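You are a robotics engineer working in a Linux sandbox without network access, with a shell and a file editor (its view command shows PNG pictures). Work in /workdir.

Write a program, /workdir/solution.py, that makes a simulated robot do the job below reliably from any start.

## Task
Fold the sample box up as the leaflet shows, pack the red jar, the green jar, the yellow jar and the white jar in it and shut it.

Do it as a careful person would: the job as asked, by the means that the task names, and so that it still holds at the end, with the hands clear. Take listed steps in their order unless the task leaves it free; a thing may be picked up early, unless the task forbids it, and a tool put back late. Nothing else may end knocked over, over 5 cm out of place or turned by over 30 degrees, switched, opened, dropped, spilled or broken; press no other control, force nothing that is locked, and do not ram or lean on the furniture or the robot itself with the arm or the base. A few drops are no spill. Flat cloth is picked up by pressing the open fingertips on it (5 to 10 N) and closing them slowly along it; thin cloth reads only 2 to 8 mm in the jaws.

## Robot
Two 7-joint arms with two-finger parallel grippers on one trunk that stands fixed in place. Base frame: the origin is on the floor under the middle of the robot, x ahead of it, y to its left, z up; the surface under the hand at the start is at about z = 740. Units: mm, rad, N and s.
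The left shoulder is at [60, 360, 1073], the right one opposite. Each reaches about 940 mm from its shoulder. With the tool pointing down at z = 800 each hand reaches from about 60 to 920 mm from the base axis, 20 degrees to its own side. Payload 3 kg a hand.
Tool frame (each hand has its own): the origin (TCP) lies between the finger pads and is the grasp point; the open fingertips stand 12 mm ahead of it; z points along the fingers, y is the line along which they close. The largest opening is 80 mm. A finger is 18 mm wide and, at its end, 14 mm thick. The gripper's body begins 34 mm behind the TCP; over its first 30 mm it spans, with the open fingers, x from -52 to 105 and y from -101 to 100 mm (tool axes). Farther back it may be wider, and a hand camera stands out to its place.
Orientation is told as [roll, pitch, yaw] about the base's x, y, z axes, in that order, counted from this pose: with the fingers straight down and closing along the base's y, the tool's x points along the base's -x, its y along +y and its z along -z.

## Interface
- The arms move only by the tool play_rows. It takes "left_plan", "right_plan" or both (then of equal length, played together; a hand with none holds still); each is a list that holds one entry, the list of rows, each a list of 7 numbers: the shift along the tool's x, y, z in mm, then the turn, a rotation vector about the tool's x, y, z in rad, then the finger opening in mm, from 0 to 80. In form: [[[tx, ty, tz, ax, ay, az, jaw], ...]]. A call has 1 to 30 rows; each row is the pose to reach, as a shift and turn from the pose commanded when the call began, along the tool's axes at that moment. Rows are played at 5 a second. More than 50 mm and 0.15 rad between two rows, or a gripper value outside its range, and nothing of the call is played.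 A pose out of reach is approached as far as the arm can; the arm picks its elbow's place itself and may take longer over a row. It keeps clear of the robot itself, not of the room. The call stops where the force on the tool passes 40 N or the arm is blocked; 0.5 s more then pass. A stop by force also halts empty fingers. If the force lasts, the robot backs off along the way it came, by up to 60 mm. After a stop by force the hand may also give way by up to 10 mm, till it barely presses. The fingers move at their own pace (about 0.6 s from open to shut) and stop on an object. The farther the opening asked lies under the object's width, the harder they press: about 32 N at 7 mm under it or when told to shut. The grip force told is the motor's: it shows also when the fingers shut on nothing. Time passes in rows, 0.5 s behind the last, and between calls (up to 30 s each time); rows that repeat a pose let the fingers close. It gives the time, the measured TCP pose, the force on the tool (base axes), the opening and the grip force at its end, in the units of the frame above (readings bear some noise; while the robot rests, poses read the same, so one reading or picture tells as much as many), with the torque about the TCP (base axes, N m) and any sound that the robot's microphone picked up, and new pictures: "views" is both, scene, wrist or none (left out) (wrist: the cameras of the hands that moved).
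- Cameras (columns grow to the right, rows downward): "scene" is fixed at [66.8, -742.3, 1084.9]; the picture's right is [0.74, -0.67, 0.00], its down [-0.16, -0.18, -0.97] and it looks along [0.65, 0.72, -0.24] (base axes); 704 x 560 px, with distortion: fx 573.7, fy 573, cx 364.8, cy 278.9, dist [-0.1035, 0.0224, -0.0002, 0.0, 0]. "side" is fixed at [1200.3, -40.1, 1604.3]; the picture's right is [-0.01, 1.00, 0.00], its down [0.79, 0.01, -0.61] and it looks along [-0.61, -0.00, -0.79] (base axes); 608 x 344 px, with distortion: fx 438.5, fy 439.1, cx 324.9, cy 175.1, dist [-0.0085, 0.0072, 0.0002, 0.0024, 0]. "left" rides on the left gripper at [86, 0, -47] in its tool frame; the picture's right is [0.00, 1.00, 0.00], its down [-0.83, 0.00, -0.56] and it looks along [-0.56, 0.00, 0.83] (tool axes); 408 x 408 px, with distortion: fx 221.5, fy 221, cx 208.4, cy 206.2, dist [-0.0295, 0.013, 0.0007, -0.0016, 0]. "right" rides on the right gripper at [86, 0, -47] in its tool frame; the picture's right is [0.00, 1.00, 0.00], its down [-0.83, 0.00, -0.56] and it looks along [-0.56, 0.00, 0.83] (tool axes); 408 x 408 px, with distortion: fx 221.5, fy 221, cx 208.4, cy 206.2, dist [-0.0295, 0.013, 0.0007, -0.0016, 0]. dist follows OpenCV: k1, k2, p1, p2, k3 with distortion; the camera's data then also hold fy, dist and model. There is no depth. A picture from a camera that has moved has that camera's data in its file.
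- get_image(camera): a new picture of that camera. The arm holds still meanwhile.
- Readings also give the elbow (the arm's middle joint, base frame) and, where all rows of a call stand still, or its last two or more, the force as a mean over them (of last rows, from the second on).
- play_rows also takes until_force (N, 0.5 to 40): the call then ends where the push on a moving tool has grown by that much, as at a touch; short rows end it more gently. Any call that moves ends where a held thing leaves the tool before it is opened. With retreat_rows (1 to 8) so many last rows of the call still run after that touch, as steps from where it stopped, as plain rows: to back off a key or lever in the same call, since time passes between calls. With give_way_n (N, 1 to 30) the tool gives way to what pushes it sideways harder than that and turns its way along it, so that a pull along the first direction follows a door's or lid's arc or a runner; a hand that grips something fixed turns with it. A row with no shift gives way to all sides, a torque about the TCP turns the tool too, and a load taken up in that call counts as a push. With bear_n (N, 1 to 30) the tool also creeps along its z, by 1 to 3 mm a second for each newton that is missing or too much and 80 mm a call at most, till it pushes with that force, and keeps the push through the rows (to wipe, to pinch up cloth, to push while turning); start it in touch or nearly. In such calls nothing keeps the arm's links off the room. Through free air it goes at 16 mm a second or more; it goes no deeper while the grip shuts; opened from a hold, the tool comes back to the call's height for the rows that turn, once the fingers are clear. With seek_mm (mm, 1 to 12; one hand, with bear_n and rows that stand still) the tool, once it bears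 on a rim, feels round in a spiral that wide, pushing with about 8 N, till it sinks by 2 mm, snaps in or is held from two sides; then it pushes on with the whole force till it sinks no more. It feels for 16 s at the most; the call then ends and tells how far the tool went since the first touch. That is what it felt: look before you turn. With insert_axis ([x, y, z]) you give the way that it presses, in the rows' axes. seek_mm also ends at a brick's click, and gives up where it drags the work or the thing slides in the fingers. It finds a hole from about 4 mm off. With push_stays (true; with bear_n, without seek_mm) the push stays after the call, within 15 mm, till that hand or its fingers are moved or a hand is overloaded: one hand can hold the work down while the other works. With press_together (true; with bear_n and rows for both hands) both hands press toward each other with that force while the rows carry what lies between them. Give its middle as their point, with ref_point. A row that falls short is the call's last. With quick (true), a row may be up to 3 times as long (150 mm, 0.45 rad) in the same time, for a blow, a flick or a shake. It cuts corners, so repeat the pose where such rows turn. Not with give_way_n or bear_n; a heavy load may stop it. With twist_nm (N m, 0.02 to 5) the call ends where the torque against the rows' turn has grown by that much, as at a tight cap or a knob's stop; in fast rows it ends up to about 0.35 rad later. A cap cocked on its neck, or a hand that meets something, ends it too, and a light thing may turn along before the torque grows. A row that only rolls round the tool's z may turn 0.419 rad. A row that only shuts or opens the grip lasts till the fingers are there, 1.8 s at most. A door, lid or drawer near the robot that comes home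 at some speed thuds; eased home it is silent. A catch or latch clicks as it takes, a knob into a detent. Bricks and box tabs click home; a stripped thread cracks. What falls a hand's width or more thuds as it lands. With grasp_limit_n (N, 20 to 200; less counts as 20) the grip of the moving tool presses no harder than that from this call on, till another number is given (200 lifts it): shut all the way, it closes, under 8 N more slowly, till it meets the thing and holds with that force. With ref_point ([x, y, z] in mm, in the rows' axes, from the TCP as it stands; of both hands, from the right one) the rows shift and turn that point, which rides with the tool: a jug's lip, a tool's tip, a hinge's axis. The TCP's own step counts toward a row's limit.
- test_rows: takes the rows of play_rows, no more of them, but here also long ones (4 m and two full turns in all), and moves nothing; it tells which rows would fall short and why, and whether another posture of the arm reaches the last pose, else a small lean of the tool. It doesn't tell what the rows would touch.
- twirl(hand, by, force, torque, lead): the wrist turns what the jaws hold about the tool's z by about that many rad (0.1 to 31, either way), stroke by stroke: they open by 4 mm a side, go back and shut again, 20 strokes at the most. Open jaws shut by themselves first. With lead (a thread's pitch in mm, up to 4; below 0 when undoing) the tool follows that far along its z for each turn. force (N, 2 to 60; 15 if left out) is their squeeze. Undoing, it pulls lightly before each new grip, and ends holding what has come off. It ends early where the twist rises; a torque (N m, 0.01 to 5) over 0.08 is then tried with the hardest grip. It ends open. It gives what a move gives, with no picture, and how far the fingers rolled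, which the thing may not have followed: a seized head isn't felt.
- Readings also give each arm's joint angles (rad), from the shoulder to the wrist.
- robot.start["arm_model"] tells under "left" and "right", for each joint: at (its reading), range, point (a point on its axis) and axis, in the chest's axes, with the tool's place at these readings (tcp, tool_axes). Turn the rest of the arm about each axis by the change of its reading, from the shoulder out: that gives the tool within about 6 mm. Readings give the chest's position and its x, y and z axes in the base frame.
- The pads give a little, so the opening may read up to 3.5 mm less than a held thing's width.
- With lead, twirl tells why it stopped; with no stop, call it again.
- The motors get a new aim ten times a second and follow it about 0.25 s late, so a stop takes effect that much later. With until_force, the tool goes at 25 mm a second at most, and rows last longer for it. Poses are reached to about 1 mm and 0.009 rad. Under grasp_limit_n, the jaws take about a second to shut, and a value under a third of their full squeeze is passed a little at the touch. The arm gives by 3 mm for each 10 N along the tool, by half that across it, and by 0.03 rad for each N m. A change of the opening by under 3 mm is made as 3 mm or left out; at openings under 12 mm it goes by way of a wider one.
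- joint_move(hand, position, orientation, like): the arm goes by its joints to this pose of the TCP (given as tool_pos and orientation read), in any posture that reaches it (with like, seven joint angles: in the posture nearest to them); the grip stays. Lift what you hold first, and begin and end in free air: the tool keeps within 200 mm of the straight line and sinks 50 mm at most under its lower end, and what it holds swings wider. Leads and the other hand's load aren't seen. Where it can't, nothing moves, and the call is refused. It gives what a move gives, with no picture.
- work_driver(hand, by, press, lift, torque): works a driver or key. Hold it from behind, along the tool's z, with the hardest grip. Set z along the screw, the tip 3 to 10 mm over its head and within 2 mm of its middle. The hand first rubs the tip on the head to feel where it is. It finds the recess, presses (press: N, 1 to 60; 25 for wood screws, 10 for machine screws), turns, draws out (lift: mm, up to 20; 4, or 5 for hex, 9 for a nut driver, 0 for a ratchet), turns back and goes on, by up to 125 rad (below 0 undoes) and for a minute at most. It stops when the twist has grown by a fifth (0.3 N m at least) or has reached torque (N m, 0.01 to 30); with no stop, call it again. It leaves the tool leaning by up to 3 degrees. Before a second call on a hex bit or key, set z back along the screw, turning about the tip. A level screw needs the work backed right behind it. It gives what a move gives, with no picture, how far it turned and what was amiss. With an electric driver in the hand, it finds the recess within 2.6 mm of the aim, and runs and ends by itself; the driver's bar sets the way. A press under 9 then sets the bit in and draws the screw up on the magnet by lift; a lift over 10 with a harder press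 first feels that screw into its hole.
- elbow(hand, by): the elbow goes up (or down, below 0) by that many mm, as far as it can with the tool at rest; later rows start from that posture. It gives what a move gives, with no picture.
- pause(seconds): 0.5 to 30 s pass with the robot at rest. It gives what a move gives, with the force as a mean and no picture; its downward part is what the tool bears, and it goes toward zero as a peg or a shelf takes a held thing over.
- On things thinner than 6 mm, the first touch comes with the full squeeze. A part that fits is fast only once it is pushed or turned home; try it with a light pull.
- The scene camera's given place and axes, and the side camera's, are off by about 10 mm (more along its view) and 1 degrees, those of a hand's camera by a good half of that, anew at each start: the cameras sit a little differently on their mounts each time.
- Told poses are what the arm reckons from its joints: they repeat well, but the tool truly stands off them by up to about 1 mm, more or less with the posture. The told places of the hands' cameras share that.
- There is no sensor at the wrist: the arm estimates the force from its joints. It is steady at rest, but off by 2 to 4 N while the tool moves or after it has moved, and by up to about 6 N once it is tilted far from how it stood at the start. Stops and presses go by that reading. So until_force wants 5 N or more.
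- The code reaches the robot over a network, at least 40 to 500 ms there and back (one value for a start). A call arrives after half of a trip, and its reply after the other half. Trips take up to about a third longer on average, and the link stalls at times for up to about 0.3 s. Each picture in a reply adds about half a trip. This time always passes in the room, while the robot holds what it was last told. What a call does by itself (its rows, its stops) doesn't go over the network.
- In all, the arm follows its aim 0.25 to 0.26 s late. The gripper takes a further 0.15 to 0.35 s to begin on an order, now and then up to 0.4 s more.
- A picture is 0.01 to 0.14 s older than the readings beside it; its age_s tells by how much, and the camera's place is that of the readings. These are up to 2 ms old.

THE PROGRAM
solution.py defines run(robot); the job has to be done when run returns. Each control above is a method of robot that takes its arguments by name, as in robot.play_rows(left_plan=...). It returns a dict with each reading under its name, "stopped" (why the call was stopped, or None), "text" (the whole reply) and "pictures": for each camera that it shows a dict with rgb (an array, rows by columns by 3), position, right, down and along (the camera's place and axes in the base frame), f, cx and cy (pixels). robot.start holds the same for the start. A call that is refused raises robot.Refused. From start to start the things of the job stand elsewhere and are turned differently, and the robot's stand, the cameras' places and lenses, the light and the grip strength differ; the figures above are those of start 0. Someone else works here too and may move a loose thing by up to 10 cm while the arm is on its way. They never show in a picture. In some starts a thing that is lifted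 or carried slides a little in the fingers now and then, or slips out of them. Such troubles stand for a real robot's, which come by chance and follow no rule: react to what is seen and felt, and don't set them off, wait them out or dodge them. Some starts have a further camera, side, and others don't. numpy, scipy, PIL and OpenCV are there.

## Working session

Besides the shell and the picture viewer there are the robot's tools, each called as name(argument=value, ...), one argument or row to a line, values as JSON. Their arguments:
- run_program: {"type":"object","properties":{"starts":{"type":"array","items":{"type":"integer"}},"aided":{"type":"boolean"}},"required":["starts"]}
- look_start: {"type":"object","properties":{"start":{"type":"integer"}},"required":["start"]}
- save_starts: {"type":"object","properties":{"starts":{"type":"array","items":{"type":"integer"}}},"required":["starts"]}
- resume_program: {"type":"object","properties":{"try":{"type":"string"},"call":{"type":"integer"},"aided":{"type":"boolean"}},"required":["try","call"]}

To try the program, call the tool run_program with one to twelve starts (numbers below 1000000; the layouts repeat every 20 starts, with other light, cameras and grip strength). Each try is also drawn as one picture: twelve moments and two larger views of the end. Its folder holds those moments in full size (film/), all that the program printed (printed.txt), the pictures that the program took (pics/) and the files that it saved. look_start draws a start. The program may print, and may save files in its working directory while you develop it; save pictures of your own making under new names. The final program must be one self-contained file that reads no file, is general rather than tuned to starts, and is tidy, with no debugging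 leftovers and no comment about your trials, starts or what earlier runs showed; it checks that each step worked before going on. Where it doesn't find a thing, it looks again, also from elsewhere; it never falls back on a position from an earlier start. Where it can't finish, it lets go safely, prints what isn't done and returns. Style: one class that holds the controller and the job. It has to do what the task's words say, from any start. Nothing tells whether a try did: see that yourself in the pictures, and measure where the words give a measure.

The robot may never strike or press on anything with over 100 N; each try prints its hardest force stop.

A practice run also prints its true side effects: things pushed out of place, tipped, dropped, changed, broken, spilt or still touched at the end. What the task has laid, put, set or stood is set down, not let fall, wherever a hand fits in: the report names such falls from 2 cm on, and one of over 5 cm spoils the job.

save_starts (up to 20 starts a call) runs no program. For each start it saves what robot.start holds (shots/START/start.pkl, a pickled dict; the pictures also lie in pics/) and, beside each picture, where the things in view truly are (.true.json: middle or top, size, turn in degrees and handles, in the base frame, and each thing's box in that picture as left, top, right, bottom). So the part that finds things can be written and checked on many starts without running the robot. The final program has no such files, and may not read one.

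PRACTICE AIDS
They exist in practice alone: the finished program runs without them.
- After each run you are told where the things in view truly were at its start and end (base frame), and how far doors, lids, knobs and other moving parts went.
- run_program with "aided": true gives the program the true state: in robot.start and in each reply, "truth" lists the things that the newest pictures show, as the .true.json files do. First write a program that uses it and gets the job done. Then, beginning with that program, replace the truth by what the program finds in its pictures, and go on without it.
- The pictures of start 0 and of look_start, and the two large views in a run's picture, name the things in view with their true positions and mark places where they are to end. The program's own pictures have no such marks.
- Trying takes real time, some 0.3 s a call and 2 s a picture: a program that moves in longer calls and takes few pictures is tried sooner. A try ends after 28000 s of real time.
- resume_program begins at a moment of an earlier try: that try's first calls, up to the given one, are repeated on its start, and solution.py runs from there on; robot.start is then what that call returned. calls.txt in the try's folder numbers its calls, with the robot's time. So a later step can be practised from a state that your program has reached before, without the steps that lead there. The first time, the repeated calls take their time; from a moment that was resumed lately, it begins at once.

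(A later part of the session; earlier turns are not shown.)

run_program(
  starts=[37,38,39,40,41,42,43,44],
)

```text
start 37: the program ran to its end; ended at 930 s after 458 calls; force stops 0; side effects: none; picture: runs/056_start37/film.png
truly, at the start (base frame, mm): sample box middle [560.0, -90.0, 741.0], turned 154.0 degrees; red jar middle [567.0, 169.0, 755.0], turned 91.0 degrees; sample box inside top [559.0, -92.0, 743.0], turned 154.0 degrees; green jar middle [521.0, 234.0, 755.0], turned 144.0 degrees; yellow jar middle [723.0, 218.0, 755.0], turned 31.0 degrees; white jar middle [614.0, 331.0, 755.0], turned 17.0 degrees; sample box left back ear middle [616.0, -232.0, 741.0], turned to 0.0 degrees (shut 90.0, open 0.0); sample box left side middle [662.0, -140.0, 741.0], turned to -0.0 degrees (shut 90.0, open 0.0); sample box left lid wing middle [562.0, -319.0, 741.0], turned to 0.0 degrees (shut 90.0, open 0.0); sample box back wall middle [515.0, -183.0, 741.0], turned to -0.0 degrees (shut 90.0, open 0.0); sample box lid middle [471.0, -271.0, 741.0], turned to -0.0 degrees (shut 90.0, open 0.0); sample box left front ear middle [707.0, -48.0, 741.0], turned to -0.0 degrees (shut 90.0, open 0.0); sample box front wall middle [605.0, 2.0, 741.0], turned to -0.0 degrees (shut 90.0, open 0.0); sample box right back ear middle [413.0, -133.0, 741.0], turned to 0.0 degrees (shut 90.0, open 0.0); sample box lid flap middle [430.0, -355.0, 741.0], turned to 0.0 degrees (shut 90.0, open 0.0); sample box wall top middle [618.0, 29.0, 741.0], turned to -0.0 degrees (shut 90.0, open 0.0)
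truly, at the end (base frame, mm): sample box middle [521.0, -99.0, 741.0], turned -179.0 degrees; red jar middle [553.0, -124.0, 758.0], turned 81.0 degrees; sample box inside top [521.0, -100.0, 743.0], turned -179.0 degrees; green jar middle [491.0, -125.0, 758.0], turned 135.0 degrees; yellow jar middle [553.0, -76.0, 758.0], turned 21.0 degrees; white jar middle [490.0, -76.0, 758.0], turned 8.0 degrees; sample box wall top middle [520.0, -25.0, 795.0], turned to 90.1 degrees (shut 90.0, open 0.0); sample box lid flap middle [521.0, -33.0, 773.0], turned to 87.7 degrees (shut 90.0, open 0.0); sample box front wall middle [520.0, -22.0, 768.0], turned to 89.5 degrees (shut 90.0, open 0.0); sample box inner wall middle [520.0, -29.0, 768.0], turned to 89.1 degrees (shut 90.0, open 0.0); sample box left front ear middle [578.0, -24.0, 768.0], turned to 89.6 degrees (shut 90.0, open 0.0); sample box right front ear middle [463.0, -26.0, 768.0], turned to 89.6 degrees (shut 90.0, open 0.0); sample box lid middle [521.0, -106.0, 795.0], turned to 92.1 degrees (shut 90.0, open 0.0); sample box left lid wing middle [602.0, -101.0, 774.0], turned to 92.9 degrees (shut 90.0, open 0.0); sample box right lid wing middle [440.0, -103.0, 774.0], turned to 91.9 degrees (shut 90.0, open 0.0); sample box left side middle [608.0, -97.0, 768.0], turned to 89.3 degrees (shut 90.0, open 0.0)
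truly, parts that move: sample box left back ear turns from 90 (shut) to 0 (open) degrees: 0 at the start, 0 to 146.3 on the way, 89.5 at the end; sample box left side turns from 90 (shut) to 0 (open) degrees: -0 at the start, -0 to 133.5 on the way, 89.3 at the end; sample box left lid wing turns from 90 (shut) to 0 (open) degrees: 0 at the start, 0 to 157.5 on the way, 92.9 at the end; sample box back wall turns from 90 (shut) to 0 (open) degrees: -0 at the start, -0.4 to 90.5 on the way, 87.8 at the end; sample box lid turns from 90 (shut) to 0 (open) degrees: -0 at the start, -0.2 to 92.1 on the way, 92.1 at the end; sample box left front ear turns from 90 (shut) to 0 (open) degrees: -0 at the start, -0 to 145.5 on the way, 89.6 at the end; sample box front wall turns from 90 (shut) to 0 (open) degrees: -0 at the start, -0.3 to 90.9 on the way, 89.5 at the end; sample box right back ear turns from 90 (shut) to 0 (open) degrees: 0 at the start, 0 to 149.9 on the way, 89.5 at the end
The box is folded, packed and shut.

start 38: the program ran to its end; ended at 916 s after 480 calls; force stops 0; side effects: none; picture: runs/056_start38/film.png
truly, at the start (base frame, mm): sample box middle [508.0, -195.0, 741.0], turned -166.0 degrees; red jar middle [603.0, 19.0, 755.0], turned 92.0 degrees; sample box inside top [509.0, -196.0, 743.0], turned -166.0 degrees; green jar middle [465.0, 111.0, 755.0], turned 153.0 degrees; yellow jar middle [397.0, 77.0, 755.0], turned -147.0 degrees; white jar middle [544.0, 174.0, 755.0], turned -174.0 degrees; sample box back wall middle [533.0, -295.0, 741.0], turned to -0.0 degrees (shut 90.0, open 0.0); sample box lid middle [557.0, -390.0, 741.0], turned to 0.0 degrees (shut 90.0, open 0.0); sample box right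 back ear middle [423.0, -322.0, 741.0], turned to 0.0 degrees (shut 90.0, open 0.0); sample box right lid wing middle [458.0, -418.0, 741.0], turned to 0.0 degrees (shut 90.0, open 0.0); sample box left back ear middle [643.0, -267.0, 741.0], turned to 0.0 degrees (shut 90.0, open 0.0); sample box left lid wing middle [657.0, -369.0, 741.0], turned to 0.0 degrees (shut 90.0, open 0.0); sample box lid flap middle [579.0, -481.0, 741.0], turned to 0.0 degrees (shut 90.0, open 0.0); sample box right side middle [398.0, -222.0, 741.0], turned to -0.0 degrees (shut 90.0, open 0.0); sample box left side middle [618.0, -168.0, 741.0], turned to -0.0 degrees (shut 90.0, open 0.0); sample box front wall middle [483.0, -95.0, 741.0], turned to -0.0 degrees (shut 90.0, open 0.0)
truly, at the end (base frame, mm): sample box middle [523.0, -114.0, 741.0], turned -179.0 degrees; red jar middle [556.0, -138.0, 758.0], turned 82.0 degrees; sample box inside top [523.0, -116.0, 743.0], turned -179.0 degrees; green jar middle [493.0, -140.0, 758.0], turned 164.0 degrees; yellow jar middle [556.0, -91.0, 758.0], turned -156.0 degrees; white jar middle [492.0, -91.0, 758.0], turned 177.0 degrees; sample box wall top middle [522.0, -40.0, 795.0], turned to 89.0 degrees (shut 90.0, open 0.0); sample box lid flap middle [522.0, -49.0, 772.0], turned to 87.3 degrees (shut 90.0, open 0.0); sample box front wall middle [521.0, -37.0, 768.0], turned to 89.5 degrees (shut 90.0, open 0.0); sample box inner wall middle [522.0, -44.0, 768.0], turned to 90.2 degrees (shut 90.0, open 0.0); sample box right front ear middle [464.0, -42.0, 768.0], turned to 89.6 degrees (shut 90.0, open 0.0); sample box left front ear middle [579.0, -40.0, 768.0], turned to 89.6 degrees (shut 90.0, open 0.0); sample box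 lid middle [523.0, -121.0, 794.0], turned to 92.5 degrees (shut 90.0, open 0.0); sample box right lid wing middle [442.0, -119.0, 774.0], turned to 92.6 degrees (shut 90.0, open 0.0); sample box left lid wing middle [604.0, -116.0, 774.0], turned to 93.3 degrees (shut 90.0, open 0.0); sample box right side middle [436.0, -116.0, 768.0], turned to 89.4 degrees (shut 90.0, open 0.0)
truly, parts that move: sample box back wall turns from 90 (shut) to 0 (open) degrees: -0 at the start, -1.7 to 90.5 on the way, 87.6 at the end; sample box lid turns from 90 (shut) to 0 (open) degrees: 0 at the start, -0.3 to 92.5 on the way, 92.5 at the end; sample box right back ear turns from 90 (shut) to 0 (open) degrees: 0 at the start, 0 to 152.2 on the way, 89.5 at the end; sample box right lid wing turns from 90 (shut) to 0 (open) degrees: 0 at the start, 0 to 157.3 on the way, 92.6 at the end; sample box left back ear turns from 90 (shut) to 0 (open) degrees: 0 at the start, 0 to 146.9 on the way, 89.5 at the end; sample box left lid wing turns from 90 (shut) to 0 (open) degrees: 0 at the start, 0 to 158.6 on the way, 93.3 at the end; sample box lid flap turns from 90 (shut) to 0 (open) degrees: 0 at the start, 0 to 123.6 on the way, 87.3 at the end; sample box right side turns from 90 (shut) to 0 (open) degrees: -0 at the start, -0 to 131 on the way, 89.4 at the end
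The box is folded, packed and shut.

start 39: the program ran to its end; ended at 948 s after 443 calls; force stops 0; side effects: none; picture: runs/056_start39/film.png
truly, at the start (base frame, mm): sample box middle [477.0, -69.0, 741.0], turned -172.0 degrees; red jar middle [452.0, 228.0, 755.0], turned -72.0 degrees; sample box inside top [478.0, -70.0, 743.0], turned -172.0 degrees; green jar middle [672.0, 105.0, 755.0], turned 103.0 degrees; yellow jar middle [520.0, 205.0, 755.0], turned -167.0 degrees; white jar middle [558.0, 311.0, 755.0], turned -156.0 degrees; sample box back wall middle [491.0, -171.0, 741.0], turned to -0.0 degrees (shut 90.0, open 0.0); sample box left side middle [590.0, -54.0, 741.0], turned to -0.0 degrees (shut 90.0, open 0.0); sample box left back ear middle [603.0, -156.0, 741.0], turned to 0.0 degrees (shut 90.0, open 0.0); sample box front wall middle [464.0, 34.0, 741.0], turned to -0.0 degrees (shut 90.0, open 0.0); sample box right side middle [365.0, -84.0, 741.0], turned to -0.0 degrees (shut 90.0, open 0.0); sample box left front ear middle [576.0, 48.0, 741.0], turned to -0.0 degrees (shut 90.0, open 0.0); sample box wall top middle [460.0, 63.0, 741.0], turned to -0.0 degrees (shut 90.0, open 0.0); sample box right back ear middle [379.0, -185.0, 741.0], turned to 0.0 degrees (shut 90.0, open 0.0); sample box lid middle [504.0, -268.0, 741.0], turned to 0.0 degrees (shut 90.0, open 0.0); sample box inner wall middle [456.0, 92.0, 741.0], turned to -0.0 degrees (shut 90.0, open 0.0)
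truly, at the end (base frame, mm): sample box middle [513.0, -122.0, 741.0], turned -179.0 degrees; red jar middle [547.0, -146.0, 758.0], turned -92.0 degrees; sample box inside top [513.0, -124.0, 743.0], turned -179.0 degrees; green jar middle [481.0, -145.0, 758.0], turned 94.0 degrees; yellow jar middle [546.0, -96.0, 758.0], turned -176.0 degrees; white jar middle [482.0, -97.0, 758.0], turned -165.0 degrees; sample box wall top middle [511.0, -49.0, 795.0], turned to 89.3 degrees (shut 90.0, open 0.0); sample box lid flap middle [511.0, -57.0, 774.0], turned to 88.3 degrees (shut 90.0, open 0.0); sample box front wall middle [511.0, -45.0, 768.0], turned to 89.5 degrees (shut 90.0, open 0.0); sample box inner wall middle [511.0, -52.0, 768.0], turned to 90.0 degrees (shut 90.0, open 0.0); sample box right front ear middle [454.0, -50.0, 768.0], turned to 89.6 degrees (shut 90.0, open 0.0); sample box left front ear middle [569.0, -47.0, 768.0], turned to 89.6 degrees (shut 90.0, open 0.0); sample box lid middle [513.0, -129.0, 795.0], turned to 91.4 degrees (shut 90.0, open 0.0); sample box left lid wing middle [594.0, -124.0, 775.0], turned to 90.9 degrees (shut 90.0, open 0.0); sample box right lid wing middle [431.0, -127.0, 775.0], turned to 89.2 degrees (shut 90.0, open 0.0); sample box right side middle [426.0, -124.0, 768.0], turned to 89.2 degrees (shut 90.0, open 0.0)
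truly, parts that move: sample box back wall turns from 90 (shut) to 0 (open) degrees: -0 at the start, -1.5 to 90.5 on the way, 87.9 at the end; sample box left side turns from 90 (shut) to 0 (open) degrees: -0 at the start, -0 to 134.2 on the way, 89.1 at the end; sample box left back ear turns from 90 (shut) to 0 (open) degrees: 0 at the start, 0 to 148.2 on the way, 89.5 at the end; sample box front wall turns from 90 (shut) to 0 (open) degrees: -0 at the start, -0.4 to 90.8 on the way, 89.5 at the end; sample box right side turns from 90 (shut) to 0 (open) degrees: -0 at the start, -0 to 132.7 on the way, 89.2 at the end; sample box left front ear turns from 90 (shut) to 0 (open) degrees: -0 at the start, -0 to 145.1 on the way, 89.6 at the end; sample box wall top turns from 90 (shut) to 0 (open) degrees: -0 at the start, -0.4 to 97 on the way, 89.3 at the end; sample box right back ear turns from 90 (shut) to 0 (open) degrees: 0 at the start, 0 to 150.4 on the way, 89.5 at the end
lift the near side: a hand ran into something
while letting go: a hand ran into something
The box is folded, packed and shut.

start 40: the program ran to its end; ended at 869 s after 437 calls; force stops 0; side effects: none; picture: runs/056_start40/film.png
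truly, at the start (base frame, mm): sample box middle [608.0, -133.0, 741.0], turned -158.0 degrees; red jar middle [810.0, 186.0, 755.0], turned 52.0 degrees; sample box inside top [609.0, -135.0, 743.0], turned -158.0 degrees; green jar middle [599.0, 134.0, 755.0], turned -159.0 degrees; yellow jar middle [646.0, 255.0, 755.0], turned 173.0 degrees; white jar middle [767.0, 67.0, 755.0], turned -64.0 degrees; sample box back wall middle [647.0, -229.0, 741.0], turned to -0.0 degrees (shut 90.0, open 0.0); sample box right back ear middle [542.0, -270.0, 741.0], turned to 0.0 degrees (shut 90.0, open 0.0); sample box right side middle [503.0, -175.0, 741.0], turned to -0.0 degrees (shut 90.0, open 0.0); sample box lid middle [683.0, -320.0, 741.0], turned to 0.0 degrees (shut 90.0, open 0.0); sample box right lid wing middle [590.0, -361.0, 741.0], turned to 0.0 degrees (shut 90.0, open 0.0); sample box front wall middle [570.0, -37.0, 741.0], turned to -0.0 degrees (shut 90.0, open 0.0); sample box right front ear middle [465.0, -80.0, 741.0], turned to -0.0 degrees (shut 90.0, open 0.0); sample box left back ear middle [751.0, -186.0, 741.0], turned to 0.0 degrees (shut 90.0, open 0.0); sample box left side middle [713.0, -91.0, 741.0], turned to -0.0 degrees (shut 90.0, open 0.0); sample box wall top middle [559.0, -10.0, 741.0], turned to -0.0 degrees (shut 90.0, open 0.0)
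truly, at the end (base frame, mm): sample box middle [562.0, -79.0, 741.0], turned 180.0 degrees; red jar middle [595.0, -105.0, 758.0], turned 41.0 degrees; sample box inside top [562.0, -81.0, 743.0], turned 180.0 degrees; green jar middle [530.0, -105.0, 758.0], turned -170.0 degrees; yellow jar middle [594.0, -57.0, 758.0], turned 163.0 degrees; white jar middle [530.0, -56.0, 758.0], turned -75.0 degrees; sample box wall top middle [562.0, -6.0, 795.0], turned to 89.3 degrees (shut 90.0, open 0.0); sample box lid flap middle [562.0, -14.0, 775.0], turned to 89.1 degrees (shut 90.0, open 0.0); sample box front wall middle [562.0, -2.0, 768.0], turned to 89.5 degrees (shut 90.0, open 0.0); sample box inner wall middle [562.0, -10.0, 768.0], turned to 90.0 degrees (shut 90.0, open 0.0); sample box lid middle [562.0, -86.0, 796.0], turned to 90.6 degrees (shut 90.0, open 0.0); sample box right front ear middle [505.0, -6.0, 768.0], turned to 89.6 degrees (shut 90.0, open 0.0); sample box left front ear middle [620.0, -6.0, 768.0], turned to 89.6 degrees (shut 90.0, open 0.0); sample box right lid wing middle [480.0, -82.0, 776.0], turned to 91.5 degrees (shut 90.0, open 0.0); sample box left lid wing middle [643.0, -82.0, 776.0], turned to 93.0 degrees (shut 90.0, open 0.0); sample box right side middle [475.0, -79.0, 768.0], turned to 89.2 degrees (shut 90.0, open 0.0)
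truly, parts that move: sample box back wall turns from 90 (shut) to 0 (open) degrees: -0 at the start, -1.8 to 90.5 on the way, 88.3 at the end; sample box right back ear turns from 90 (shut) to 0 (open) degrees: 0 at the start, 0 to 149.2 on the way, 89.5 at the end; sample box right side turns from 90 (shut) to 0 (open) degrees: -0 at the start, -0 to 129.8 on the way, 89.2 at the end; sample box lid turns from 90 (shut) to 0 (open) degrees: 0 at the start, -0.2 to 90.6 on the way, 90.6 at the end; sample box right lid wing turns from 90 (shut) to 0 (open) degrees: 0 at the start, 0 to 155.3 on the way, 91.5 at the end; sample box front wall turns from 90 (shut) to 0 (open) degrees: -0 at the start, -0.5 to 91.1 on the way, 89.5 at the end; sample box right front ear turns from 90 (shut) to 0 (open) degrees: -0 at the start, -0 to 147.9 on the way, 89.6 at the end; sample box left back ear turns from 90 (shut) to 0 (open) degrees: 0 at the start, 0 to 147.8 on the way, 89.5 at the end
The box is folded, packed and shut.

start 41: the program ran to its end; ended at 971 s after 527 calls; force stops 0; side effects: none; picture: runs/056_start41/film.png
truly, at the start (base frame, mm): sample box middle [571.0, -194.0, 741.0], turned 170.0 degrees; red jar middle [571.0, 113.0, 755.0], turned -90.0 degrees; sample box inside top [571.0, -195.0, 743.0], turned 170.0 degrees; green jar middle [587.0, 230.0, 755.0], turned -165.0 degrees; yellow jar middle [456.0, 171.0, 755.0], turned 79.0 degrees; white jar middle [721.0, 157.0, 755.0], turned 53.0 degrees; sample box left side middle [683.0, -214.0, 741.0], turned to -0.0 degrees (shut 90.0, open 0.0); sample box left front ear middle [701.0, -113.0, 741.0], turned to -0.0 degrees (shut 90.0, open 0.0); sample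 box front wall middle [590.0, -92.0, 741.0], turned to -0.0 degrees (shut 90.0, open 0.0); sample box wall top middle [595.0, -63.0, 741.0], turned to -0.0 degrees (shut 90.0, open 0.0); sample box inner wall middle [601.0, -34.0, 741.0], turned to -0.0 degrees (shut 90.0, open 0.0); box leaflet middle [843.0, -326.0, 873.0], turned -90.0 degrees; sample box left back ear middle [664.0, -315.0, 741.0], turned to 0.0 degrees (shut 90.0, open 0.0); sample box back wall middle [553.0, -295.0, 741.0], turned to -0.0 degrees (shut 90.0, open 0.0); sample box right side middle [460.0, -173.0, 741.0], turned to -0.0 degrees (shut 90.0, open 0.0); sample box right front ear middle [479.0, -72.0, 741.0], turned to -0.0 degrees (shut 90.0, open 0.0)
truly, at the end (base frame, mm): sample box middle [520.0, -113.0, 741.0], turned -178.0 degrees; red jar middle [554.0, -139.0, 758.0], turned -99.0 degrees; sample box inside top [520.0, -115.0, 743.0], turned -178.0 degrees; green jar middle [490.0, -140.0, 758.0], turned -174.0 degrees; yellow jar middle [551.0, -89.0, 758.0], turned 71.0 degrees; white jar middle [488.0, -91.0, 758.0], turned 45.0 degrees; sample box wall top middle [518.0, -40.0, 794.0], turned to 91.0 degrees (shut 90.0, open 0.0); sample box lid flap middle [518.0, -48.0, 773.0], turned to 87.6 degrees (shut 90.0, open 0.0); sample box front wall middle [518.0, -37.0, 768.0], turned to 89.5 degrees (shut 90.0, open 0.0); sample box inner wall middle [518.0, -44.0, 768.0], turned to 88.2 degrees (shut 90.0, open 0.0); sample box left front ear middle [576.0, -38.0, 768.0], turned to 89.6 degrees (shut 90.0, open 0.0); sample box right front ear middle [461.0, -42.0, 768.0], turned to 89.6 degrees (shut 90.0, open 0.0); sample box lid middle [521.0, -120.0, 795.0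], turned to 92.1 degrees (shut 90.0, open 0.0); sample box left lid wing middle [601.0, -115.0, 775.0], turned to 93.0 degrees (shut 90.0, open 0.0); sample box right lid wing middle [439.0, -120.0, 775.0], turned to 92.3 degrees (shut 90.0, open 0.0); sample box left side middle [607.0, -111.0, 768.0], turned to 89.3 degrees (shut 90.0, open 0.0)
truly, parts that move: sample box left side turns from 90 (shut) to 0 (open) degrees: -0 at the start, -0 to 133.7 on the way, 89.3 at the end; sample box left front ear turns from 90 (shut) to 0 (open) degrees: -0 at the start, -0 to 144.1 on the way, 89.6 at the end; sample box front wall turns from 90 (shut) to 0 (open) degrees: -0 at the start, -0.5 to 90.8 on the way, 89.5 at the end; sample box wall top turns from 90 (shut) to 0 (open) degrees: -0 at the start, -0.4 to 96.9 on the way, 91 at the end; sample box inner wall turns from 90 (shut) to 0 (open) degrees: -0 at the start, -1.1 to 106.1 on the way, 88.2 at the end; sample box left back ear turns from 90 (shut) to 0 (open) degrees: 0 at the start, 0 to 148.7 on the way, 89.4 at the end; sample box back wall turns from 90 (shut) to 0 (open) degrees: -0 at the start, -2.5 to 90.5 on the way, 87.6 at the end; sample box right side turns from 90 (shut) to 0 (open) degrees: -0 at the start, -0 to 134.3 on the way, 89.2 at the end
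lift the near side: a hand ran into something
while letting go: a hand ran into something
lift the near side: a hand ran into something
while letting go: a hand ran into something
The box is folded, packed and shut.

start 42: the program ran to its end; ended at 1138 s after 563 calls; force stops 6, the hardest at 40 N; side effects: none; picture: runs/056_start42/film.png
truly, at the start (base frame, mm): sample box middle [470.0, -57.0, 741.0], turned 180.0 degrees; red jar middle [502.0, 349.0, 755.0], turned -162.0 degrees; sample box inside top [470.0, -58.0, 743.0], turned 180.0 degrees; green jar middle [417.0, 248.0, 755.0], turned 177.0 degrees; yellow jar middle [497.0, 210.0, 755.0], turned -104.0 degrees; white jar middle [342.0, 332.0, 755.0], turned 156.0 degrees; sample box left side middle [583.0, -58.0, 741.0], turned to -0.0 degrees (shut 90.0, open 0.0); sample box back wall middle [469.0, -160.0, 741.0], turned to -0.0 degrees (shut 90.0, open 0.0); sample box front wall middle [471.0, 47.0, 741.0], turned to -0.0 degrees (shut 90.0, open 0.0); sample box left back ear middle [582.0, -160.0, 741.0], turned to 0.0 degrees (shut 90.0, open 0.0); sample box left front ear middle [584.0, 45.0, 741.0], turned to -0.0 degrees (shut 90.0, open 0.0); sample box wall top middle [471.0, 76.0, 741.0], turned to -0.0 degrees (shut 90.0, open 0.0); sample box right side middle [357.0, -56.0, 741.0], turned to -0.0 degrees (shut 90.0, open 0.0); sample box inner wall middle [471.0, 106.0, 741.0], turned to -0.0 degrees (shut 90.0, open 0.0); sample box right back ear middle [356.0, -159.0, 741.0], turned to 0.0 degrees (shut 90.0, open 0.0); sample box right front ear middle [358.0, 47.0, 741.0], turned to -0.0 degrees (shut 90.0, open 0.0)
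truly, at the end (base frame, mm): sample box middle [497.0, 1.0, 741.0], turned -179.0 degrees; red jar middle [530.0, -21.0, 758.0], turned -159.0 degrees; sample box inside top [497.0, -1.0, 743.0], turned -179.0 degrees; green jar middle [465.0, -31.0, 758.0], turned 167.0 degrees; yellow jar middle [528.0, 18.0, 758.0], turned -116.0 degrees; white jar middle [464.0, 17.0, 758.0], turned 148.0 degrees; sample box lid flap middle [498.0, -146.0, 884.0], turned to 92.1 degrees (shut 90.0, open 0.0); sample box wall top middle [496.0, 75.0, 795.0], turned to 89.5 degrees (shut 90.0, open 0.0); sample box lid middle [498.0, -148.0, 811.0], turned to 74.1 degrees (shut 90.0, open 0.0); sample box right lid wing middle [409.0, -131.0, 819.0], turned to 70.1 degrees (shut 90.0, open 0.0); sample box left lid wing middle [579.0, -129.0, 819.0], turned to 93.3 degrees (shut 90.0, open 0.0); sample box front wall middle [496.0, 78.0, 768.0], turned to 89.5 degrees (shut 90.0, open 0.0); sample box inner wall middle [496.0, 71.0, 768.0], turned to 89.7 degrees (shut 90.0, open 0.0); sample box left front ear middle [554.0, 75.0, 768.0], turned to 89.6 degrees (shut 90.0, open 0.0); sample box right front ear middle [440.0, 74.0, 768.0], turned to 89.6 degrees (shut 90.0, open 0.0); sample box right side middle [411.0, 0.0, 768.0], turned to 90.8 degrees (shut 90.0, open 0.0)
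truly, parts that move: sample box left side turns from 90 (shut) to 0 (open) degrees: -0 at the start, -0 to 132.3 on the way, 89.2 at the end; sample box back wall turns from 90 (shut) to 0 (open) degrees: -0 at the start, -0.8 to 4.7 on the way, 0.1 at the end; sample box front wall turns from 90 (shut) to 0 (open) degrees: -0 at the start, -0.1 to 91.1 on the way, 89.5 at the end; sample box left back ear turns from 90 (shut) to 0 (open) degrees: 0 at the start, 0 to 145.3 on the way, 88.4 at the end; sample box left front ear turns from 90 (shut) to 0 (open) degrees: -0 at the start, -0.7 to 146.2 on the way, 89.6 at the end; sample box wall top turns from 90 (shut) to 0 (open) degrees: -0 at the start, -0.6 to 96.1 on the way, 89.5 at the end; sample box right side turns from 90 (shut) to 0 (open) degrees: -0 at the start, -0 to 133.1 on the way, 90.8 at the end; sample box inner wall turns from 90 (shut) to 0 (open) degrees: -0 at the start, -1 to 108.6 on the way, 89.7 at the end
lift the near side: a hand ran into something
while letting go: a hand ran into something
pack the yellow jar: the yellow jar slipped from the fingers
shut the lid: a hand ran into something
shut the lid: a hand ran into something
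shut the lid: a hand ran into something
shut the lid: a hand ran into something
Not done: shut the lid

start 43: the program ran to its end; ended at 1120 s after 585 calls; force stops 0; side effects: none; picture: runs/056_start43/film.png
truly, at the start (base frame, mm): sample box middle [497.0, -64.0, 741.0], turned 164.0 degrees; red jar middle [572.0, 203.0, 755.0], turned -39.0 degrees; sample box inside top [496.0, -65.0, 743.0], turned 164.0 degrees; green jar middle [516.0, 294.0, 755.0], turned -117.0 degrees; yellow jar middle [471.0, 183.0, 755.0], turned -175.0 degrees; white jar middle [586.0, 378.0, 755.0], turned 42.0 degrees; sample box left side middle [605.0, -96.0, 741.0], turned to -0.0 degrees (shut 90.0, open 0.0); sample box left back ear middle [576.0, -194.0, 741.0], turned to 0.0 degrees (shut 90.0, open 0.0); sample box back wall middle [468.0, -163.0, 741.0], turned to -0.0 degrees (shut 90.0, open 0.0); sample box left front ear middle [634.0, 3.0, 741.0], turned to -0.0 degrees (shut 90.0, open 0.0); sample box front wall middle [526.0, 35.0, 741.0], turned to -0.0 degrees (shut 90.0, open 0.0); box leaflet middle [814.0, -120.0, 873.0], turned -100.0 degrees; sample box wall top middle [534.0, 64.0, 741.0], turned to -0.0 degrees (shut 90.0, open 0.0); sample box left lid wing middle [537.0, -289.0, 741.0], turned to 0.0 degrees (shut 90.0, open 0.0); sample box right side middle [388.0, -32.0, 741.0], turned to -0.0 degrees (shut 90.0, open 0.0); sample box lid middle [440.0, -257.0, 741.0], turned to 0.0 degrees (shut 90.0, open 0.0)
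truly, at the end (base frame, mm): sample box middle [514.0, -78.0, 741.0], turned -180.0 degrees; red jar middle [547.0, -104.0, 758.0], turned -49.0 degrees; sample box inside top [514.0, -80.0, 743.0], turned -180.0 degrees; green jar middle [483.0, -104.0, 758.0], turned -125.0 degrees; yellow jar middle [546.0, -57.0, 758.0], turned 176.0 degrees; white jar middle [482.0, -56.0, 758.0], turned 33.0 degrees; sample box wall top middle [514.0, -5.0, 795.0], turned to 89.9 degrees (shut 90.0, open 0.0); sample box lid flap middle [514.0, -13.0, 772.0], turned to 87.5 degrees (shut 90.0, open 0.0); sample box front wall middle [514.0, -1.0, 768.0], turned to 89.5 degrees (shut 90.0, open 0.0); sample box inner wall middle [514.0, -9.0, 768.0], turned to 89.3 degrees (shut 90.0, open 0.0); sample box left front ear middle [571.0, -5.0, 768.0], turned to 89.6 degrees (shut 90.0, open 0.0); sample box right front ear middle [456.0, -5.0, 768.0], turned to 89.6 degrees (shut 90.0, open 0.0); sample box lid middle [514.0, -85.0, 794.0], turned to 92.3 degrees (shut 90.0, open 0.0); sample box left lid wing middle [595.0, -82.0, 774.0], turned to 92.5 degrees (shut 90.0, open 0.0); sample box right lid wing middle [433.0, -82.0, 774.0], turned to 93.0 degrees (shut 90.0, open 0.0); sample box left side middle [601.0, -78.0, 768.0], turned to 89.3 degrees (shut 90.0, open 0.0)
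truly, parts that move: sample box left side turns from 90 (shut) to 0 (open) degrees: -0 at the start, -0 to 134.7 on the way, 89.3 at the end; sample box left back ear turns from 90 (shut) to 0 (open) degrees: 0 at the start, -0.4 to 146.9 on the way, 89.5 at the end; sample box back wall turns from 90 (shut) to 0 (open) degrees: -0 at the start, -0.5 to 90.5 on the way, 87.9 at the end; sample box left front ear turns from 90 (shut) to 0 (open) degrees: -0 at the start, -0.4 to 146.6 on the way, 89.6 at the end; sample box front wall turns from 90 (shut) to 0 (open) degrees: -0 at the start, -0.7 to 90.7 on the way, 89.5 at the end; sample box wall top turns from 90 (shut) to 0 (open) degrees: -0 at the start, -0.4 to 95.3 on the way, 89.9 at the end; sample box left lid wing turns from 90 (shut) to 0 (open) degrees: 0 at the start, 0 to 157.2 on the way, 92.5 at the end; sample box right side turns from 90 (shut) to 0 (open) degrees: -0 at the start, -0 to 129.9 on the way, 89.2 at the end
The box is folded, packed and shut.

start 44: the program ran to its end; ended at 1416 s after 623 calls; force stops 0; side effects: none; picture: runs/056_start44/film.png
truly, at the start (base frame, mm): sample box middle [493.0, -123.0, 741.0], turned -171.0 degrees; red jar middle [601.0, 144.0, 755.0], turned 68.0 degrees; sample box inside top [493.0, -124.0, 743.0], turned -171.0 degrees; green jar middle [733.0, 152.0, 755.0], turned -144.0 degrees; yellow jar middle [458.0, 145.0, 755.0], turned -33.0 degrees; white jar middle [527.0, 349.0, 755.0], turned -173.0 degrees; box leaflet middle [854.0, -175.0, 873.0], turned -107.0 degrees; sample box left back ear middle [620.0, -207.0, 741.0], turned to 0.0 degrees (shut 90.0, open 0.0); sample box left lid wing middle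 [625.0, -309.0, 741.0], turned to 0.0 degrees (shut 90.0, open 0.0); sample box left side middle [605.0, -105.0, 741.0], turned to -0.0 degrees (shut 90.0, open 0.0); sample box back wall middle [509.0, -225.0, 741.0], turned to -0.0 degrees (shut 90.0, open 0.0); sample box lid middle [524.0, -322.0, 741.0], turned to 0.0 degrees (shut 90.0, open 0.0); sample box left front ear middle [589.0, -4.0, 741.0], turned to -0.0 degrees (shut 90.0, open 0.0); sample box inner wall middle [468.0, 38.0, 741.0], turned to -0.0 degrees (shut 90.0, open 0.0); sample box lid flap middle [538.0, -414.0, 741.0], turned to 0.0 degrees (shut 90.0, open 0.0); sample box wall top middle [473.0, 9.0, 741.0], turned to -0.0 degrees (shut 90.0, open 0.0)
truly, at the end (base frame, mm): sample box middle [521.0, -113.0, 741.0], turned -180.0 degrees; red jar middle [553.0, -139.0, 758.0], turned 58.0 degrees; sample box inside top [521.0, -115.0, 743.0], turned -180.0 degrees; green jar middle [489.0, -141.0, 758.0], turned -153.0 degrees; yellow jar middle [554.0, -91.0, 758.0], turned -43.0 degrees; white jar middle [489.0, -92.0, 758.0], turned 178.0 degrees; sample box wall top middle [521.0, -40.0, 795.0], turned to 87.9 degrees (shut 90.0, open 0.0); sample box front wall middle [521.0, -36.0, 768.0], turned to 89.5 degrees (shut 90.0, open 0.0); sample box lid flap middle [521.0, -48.0, 771.0], turned to 87.8 degrees (shut 90.0, open 0.0); sample box inner wall middle [521.0, -44.0, 769.0], turned to 91.4 degrees (shut 90.0, open 0.0); sample box left front ear middle [578.0, -40.0, 768.0], turned to 89.6 degrees (shut 90.0, open 0.0); sample box right front ear middle [463.0, -40.0, 768.0], turned to 89.6 degrees (shut 90.0, open 0.0); sample box lid middle [521.0, -120.0, 794.0],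 turned to 92.1 degrees (shut 90.0, open 0.0); sample box left lid wing middle [602.0, -116.0, 773.0], turned to 92.7 degrees (shut 90.0, open 0.0); sample box right lid wing middle [440.0, -117.0, 773.0], turned to 92.0 degrees (shut 90.0, open 0.0); sample box left side middle [608.0, -113.0, 768.0], turned to 89.4 degrees (shut 90.0, open 0.0)
truly, parts that move: sample box left back ear turns from 90 (shut) to 0 (open) degrees: 0 at the start, -0.4 to 147.3 on the way, 89.5 at the end; sample box left lid wing turns from 90 (shut) to 0 (open) degrees: 0 at the start, 0 to 157.5 on the way, 92.7 at the end; sample box left side turns from 90 (shut) to 0 (open) degrees: -0 at the start, -0 to 134.6 on the way, 89.4 at the end; sample box back wall turns from 90 (shut) to 0 (open) degrees: -0 at the start, -0.7 to 90.5 on the way, 88.5 at the end; sample box lid turns from 90 (shut) to 0 (open) degrees: 0 at the start, -0.2 to 92.1 on the way, 92.1 at the end; sample box left front ear turns from 90 (shut) to 0 (open) degrees: -0 at the start, -0.4 to 145.8 on the way, 89.6 at the end; sample box inner wall turns from 90 (shut) to 0 (open) degrees: -0 at the start, -1.5 to 109.8 on the way, 91.4 at the end; sample box lid flap turns from 90 (shut) to 0 (open) degrees: 0 at the start, 0 to 127.3 on the way, 87.8 at the end
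The box is folded, packed and shut.
```

```bash
cd /workdir && dev/S 056 | grep -v '^ *$' | cut -c1-520
```

```text
## 056_start37 qmin 0.91 err [0. 0. 0.] max [0 0 0]
    q0.99 (559,-91,153) edge 400 jars r(568,168) g(521,232) y(722,215) w(614,329) >(520,-98,180) >(520,-98,180) ns=36; fs=35; fs=78; ns=78; fs=74 ns=74 fbe=85 nbe=86; fs=74 ns=74 ffe=86 nfe=84; *click, click* >(480,-104,180) fw=93; >(520,-104,180) nw=92; fla=72; red green yellow white bac=86 lid=90; END 458 929s
## 056_start38 qmin 0.85 err [0. 0. 0.] max [0 0 0]
    q0.88 (508,-194,194) edge 348 jars r(603,18) g(464,108) y(397,76) w(544,173) red >(520,-205,180) ns=31; >(489,-208,180) fs=35; fs=78; >(520,-205,180) ns=77; fs=74 ns=73 fbe=84 nbe=84; fs=74 ns=74 ffe=86 nfe=85; *click, click* >(490,-140,180) fw=93; >(520,-117,180) nw=93; fla=73; red green yellow white bac=85 lid=90; END 480 915s
## 056_start39 qmin 0.67 err [0. 0. 0.] max [0 0 0]
    q0.92 (477,-67,187) edge 352 jars r(454,228) g(672,105) y(516,202) w(558,310) >(520,-160,180) 
  [37] stop play<touch<find_edge stopped in row 1 (right hand): the arm was blocked; the commanded pose is now the me
  [37] TROUBLE a hand ran into something
  [38] stop play<let_go<let_go stopped in row 1 (left hand): the arm was blocked (hand on something outside); the com
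    ns=1; 
  [43] AGAIN lift the near side 1: ns=35; fs=35; fs=78; ns=78; fs=74 ns=74 fbe=84 nbe=85; fs=75 ns=75 ffe=84 nfe=80; *click, click* >(514,-122,180) fw=91; nw=89; fla=77; red green yellow white bac=86 lid=89; END 443 947s
## 056_start40 qmin 0.93 err [0. 0. 0.] max [0 0 0]
    q0.98 (608,-133,202) edge 448 jars r(810,185) g(599,132) y(643,254) >(563,-133,180) >(563,-134,180) ns=32; fs=31; fs=77; ns=76; fs=74 ns=71 fbe=86 nbe=86; fs=73 ns=72 ffe=87 nfe=87; *click, click* >(563,-79,180) fw=92; nw=92; fla=70; red green yellow white bac=86 lid=90; END 437 868s
## 056_start41 qmin 0.79 err [0. 0. 0.] max [0 0 0]
    q0.97 (572,-192,170) edge 400 jars r(571,114) g(586,231) y(457,172) w(721,158) >(520,-192,180) 
  [34] stop play<settle<find_edge stopped in row 3 (right hand): the arm was blocked; the commanded pose is now the m
  [34] TROUBLE a hand ran into something
  [35] stop play<let_go<let_go stopped in row 1 (left hand): the arm was blocked (hand on something outside); the com
    ns=5; 
  [40] AGAIN lift the near side 1: >(520,-194,180) 
  [64] stop play<touch<find_edge stopped in row 5 (left hand): the arm was blocked (forearm on the other arm); the co
  [64] TROUBLE a hand ran into something
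  [65] stop play<let_go<let_go stopped in row 2 (left hand): the arm was blocked (hand on something outside); the com
    ns=5; 
  [71] AGAIN lift the near side 2: ns=36; >(501,-195,180) fs=29; fs=77; >(520,-198,180) ns=82; fs=73 ns=78 fbe=84 nbe=86; fs=74 ns=75 ffe=83 nfe=81; *click, click* >(510,-125,180) fw=93; >(520,-117,180) nw=21; 
  [357] AGAIN fold the near wing 1: nw=92; fla=72; red green yellow white bac=85 lid=91; END 527 971s
## 056_start42 qmin 0.61 err [0. 0. 0.] max [0 0 0]
    q0.97 (470,-57,179) edge 300 jars r(504,348) g(419,248) y(498,206) w(346,331) 
  [32] stop play<touch<bend stopped in row 6 (left hand): the arm was blocked (hand on something outside); the comman
  [32] TROUBLE a hand ran into something
  [33] stop play<let_go<let_go stopped in row 2 (left hand): the arm was blocked (hand on something outside); the com
    ns=8; 
  [38] AGAIN lift the near side 1: ns=35; >(425,-59,180) fs=31; fs=77; >(482,-60,180) 
  [134] stop play<slide<slide<make_room stopped in row 15 (right hand): the force on the tool passed its limit at 40 N
    ns=78; 
  [172] TEXT play<fold_ears<a ['right hand : row 5 (row 5: joint 6 at its end (1 is at the shoulder); short by 4.0 mm 
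  [174] stop play<fold_ears<a stopped in row 6 (left hand): the force on the tool passed its limit at 40 N (the readin
    fs=74 ns=78 fbe=83 nbe=87; >(482,-55,180) fs=74 ns=75 ffe=86 nfe=82; *click, click* >(406,-57,180) fw=93; >(482,-56,180) nw=92; fla=70; red green yellow 
  [442] stop play<set_down<set_down stopped in row 4 (left hand): the held thing left the tool; the commanded pose is 
  [442] TROUBLE the yellow jar slipped from the fingers
  [451] AGAIN pack the yellow jar 1: yellow white bac=10 lid=78; 
  [534] AGAIN shut the lid 1: >(486,-55,180) 
  [535] stop play<slide<slide<make_room stopped in row 6 (right hand): the force on the tool passed its limit at 40 N 
  [535] TROUBLE a hand ran into something
    bac=1 lid=72; 
  [542] AGAIN shut the lid 2: >(486,-55,180) 
  [543] stop play<slide<slide<make_room stopped in row 6 (right hand): the force on the tool passed its limit at 40 N 
  [543] TROUBLE a hand ran into something
    bac=1 lid=72; 
  [549] AGAIN shut the lid 3: >(486,-55,180) 
  [550] stop play<slide<slide<make_room stopped in row 6 (right hand): the force on the tool passed its limit at 40 N 
  [550] TROUBLE a hand ran into something
    bac=1 lid=72; 
  [556] AGAIN shut the lid 4: >(486,-55,180) 
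  [557] stop play<slide<slide<make_room stopped in row 6 (right hand): the force on the tool passed its limit at 40 N 
  [557] TROUBLE a hand ran into something
    bac=1 lid=72; END 563 1137s
## 056_start43 qmin 0.83 err [0. 0. 0.] max [0 0 0]
    q0.97 (496,-64,164) edge 348 jars r(570,204) g(515,295) y(468,182) w(584,380) >(514,-82,180) ns=26; >(453,-82,180) fs=34; fs=78; >(514,-84,180) ns=76; fs=76 ns=72 fbe=88 nbe=86; fs=75 ns=73 ffe=88 nfe=89; fs=74 ns=77 fro=7 inn=15; 
  [262] AGAIN roll the front wall over the ears 1: fs=74 ns=77 fro=7 inn=15; 
  [315] AGAIN roll the front wall over the ears 2: *click, click* >(450,-83,180) fw=92; >(514,-81,180) nw=93; fla=70; red green yellow white bac=85 lid=91; END 585 1120s
## 056_start44 qmin 0.83 err [0. 0. 0.] max [0 0 0]
    q0.98 (493,-123,189) edge 352 jars r(601,145) g(734,152) y(456,144) w(526,348) >(520,-123,180) ns=31; >(485,-123,180) fs=28; >(509,-125,180) fs=79; ns=79; fs=75 ns=75 fbe=83 nbe=86; fs=76 ns=76 ffe=89 nfe=89; fs=76 ns=79 fro=7 inn=15; 
  [253] AGAIN roll the front wall over the ears 1: fs=76 ns=79 fro=7 inn=16; 
  [306] AGAIN roll the front wall over the ears 2: fs=76 ns=79 fro=7 inn=16; 
  [359] AGAIN roll the front wall over the ears 3: *click, click* >(474,-129,180) fw=93; >(520,-117,180) nw=92; fla=72; red green yellow white bac=86 lid=90; END 623 1414s
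```

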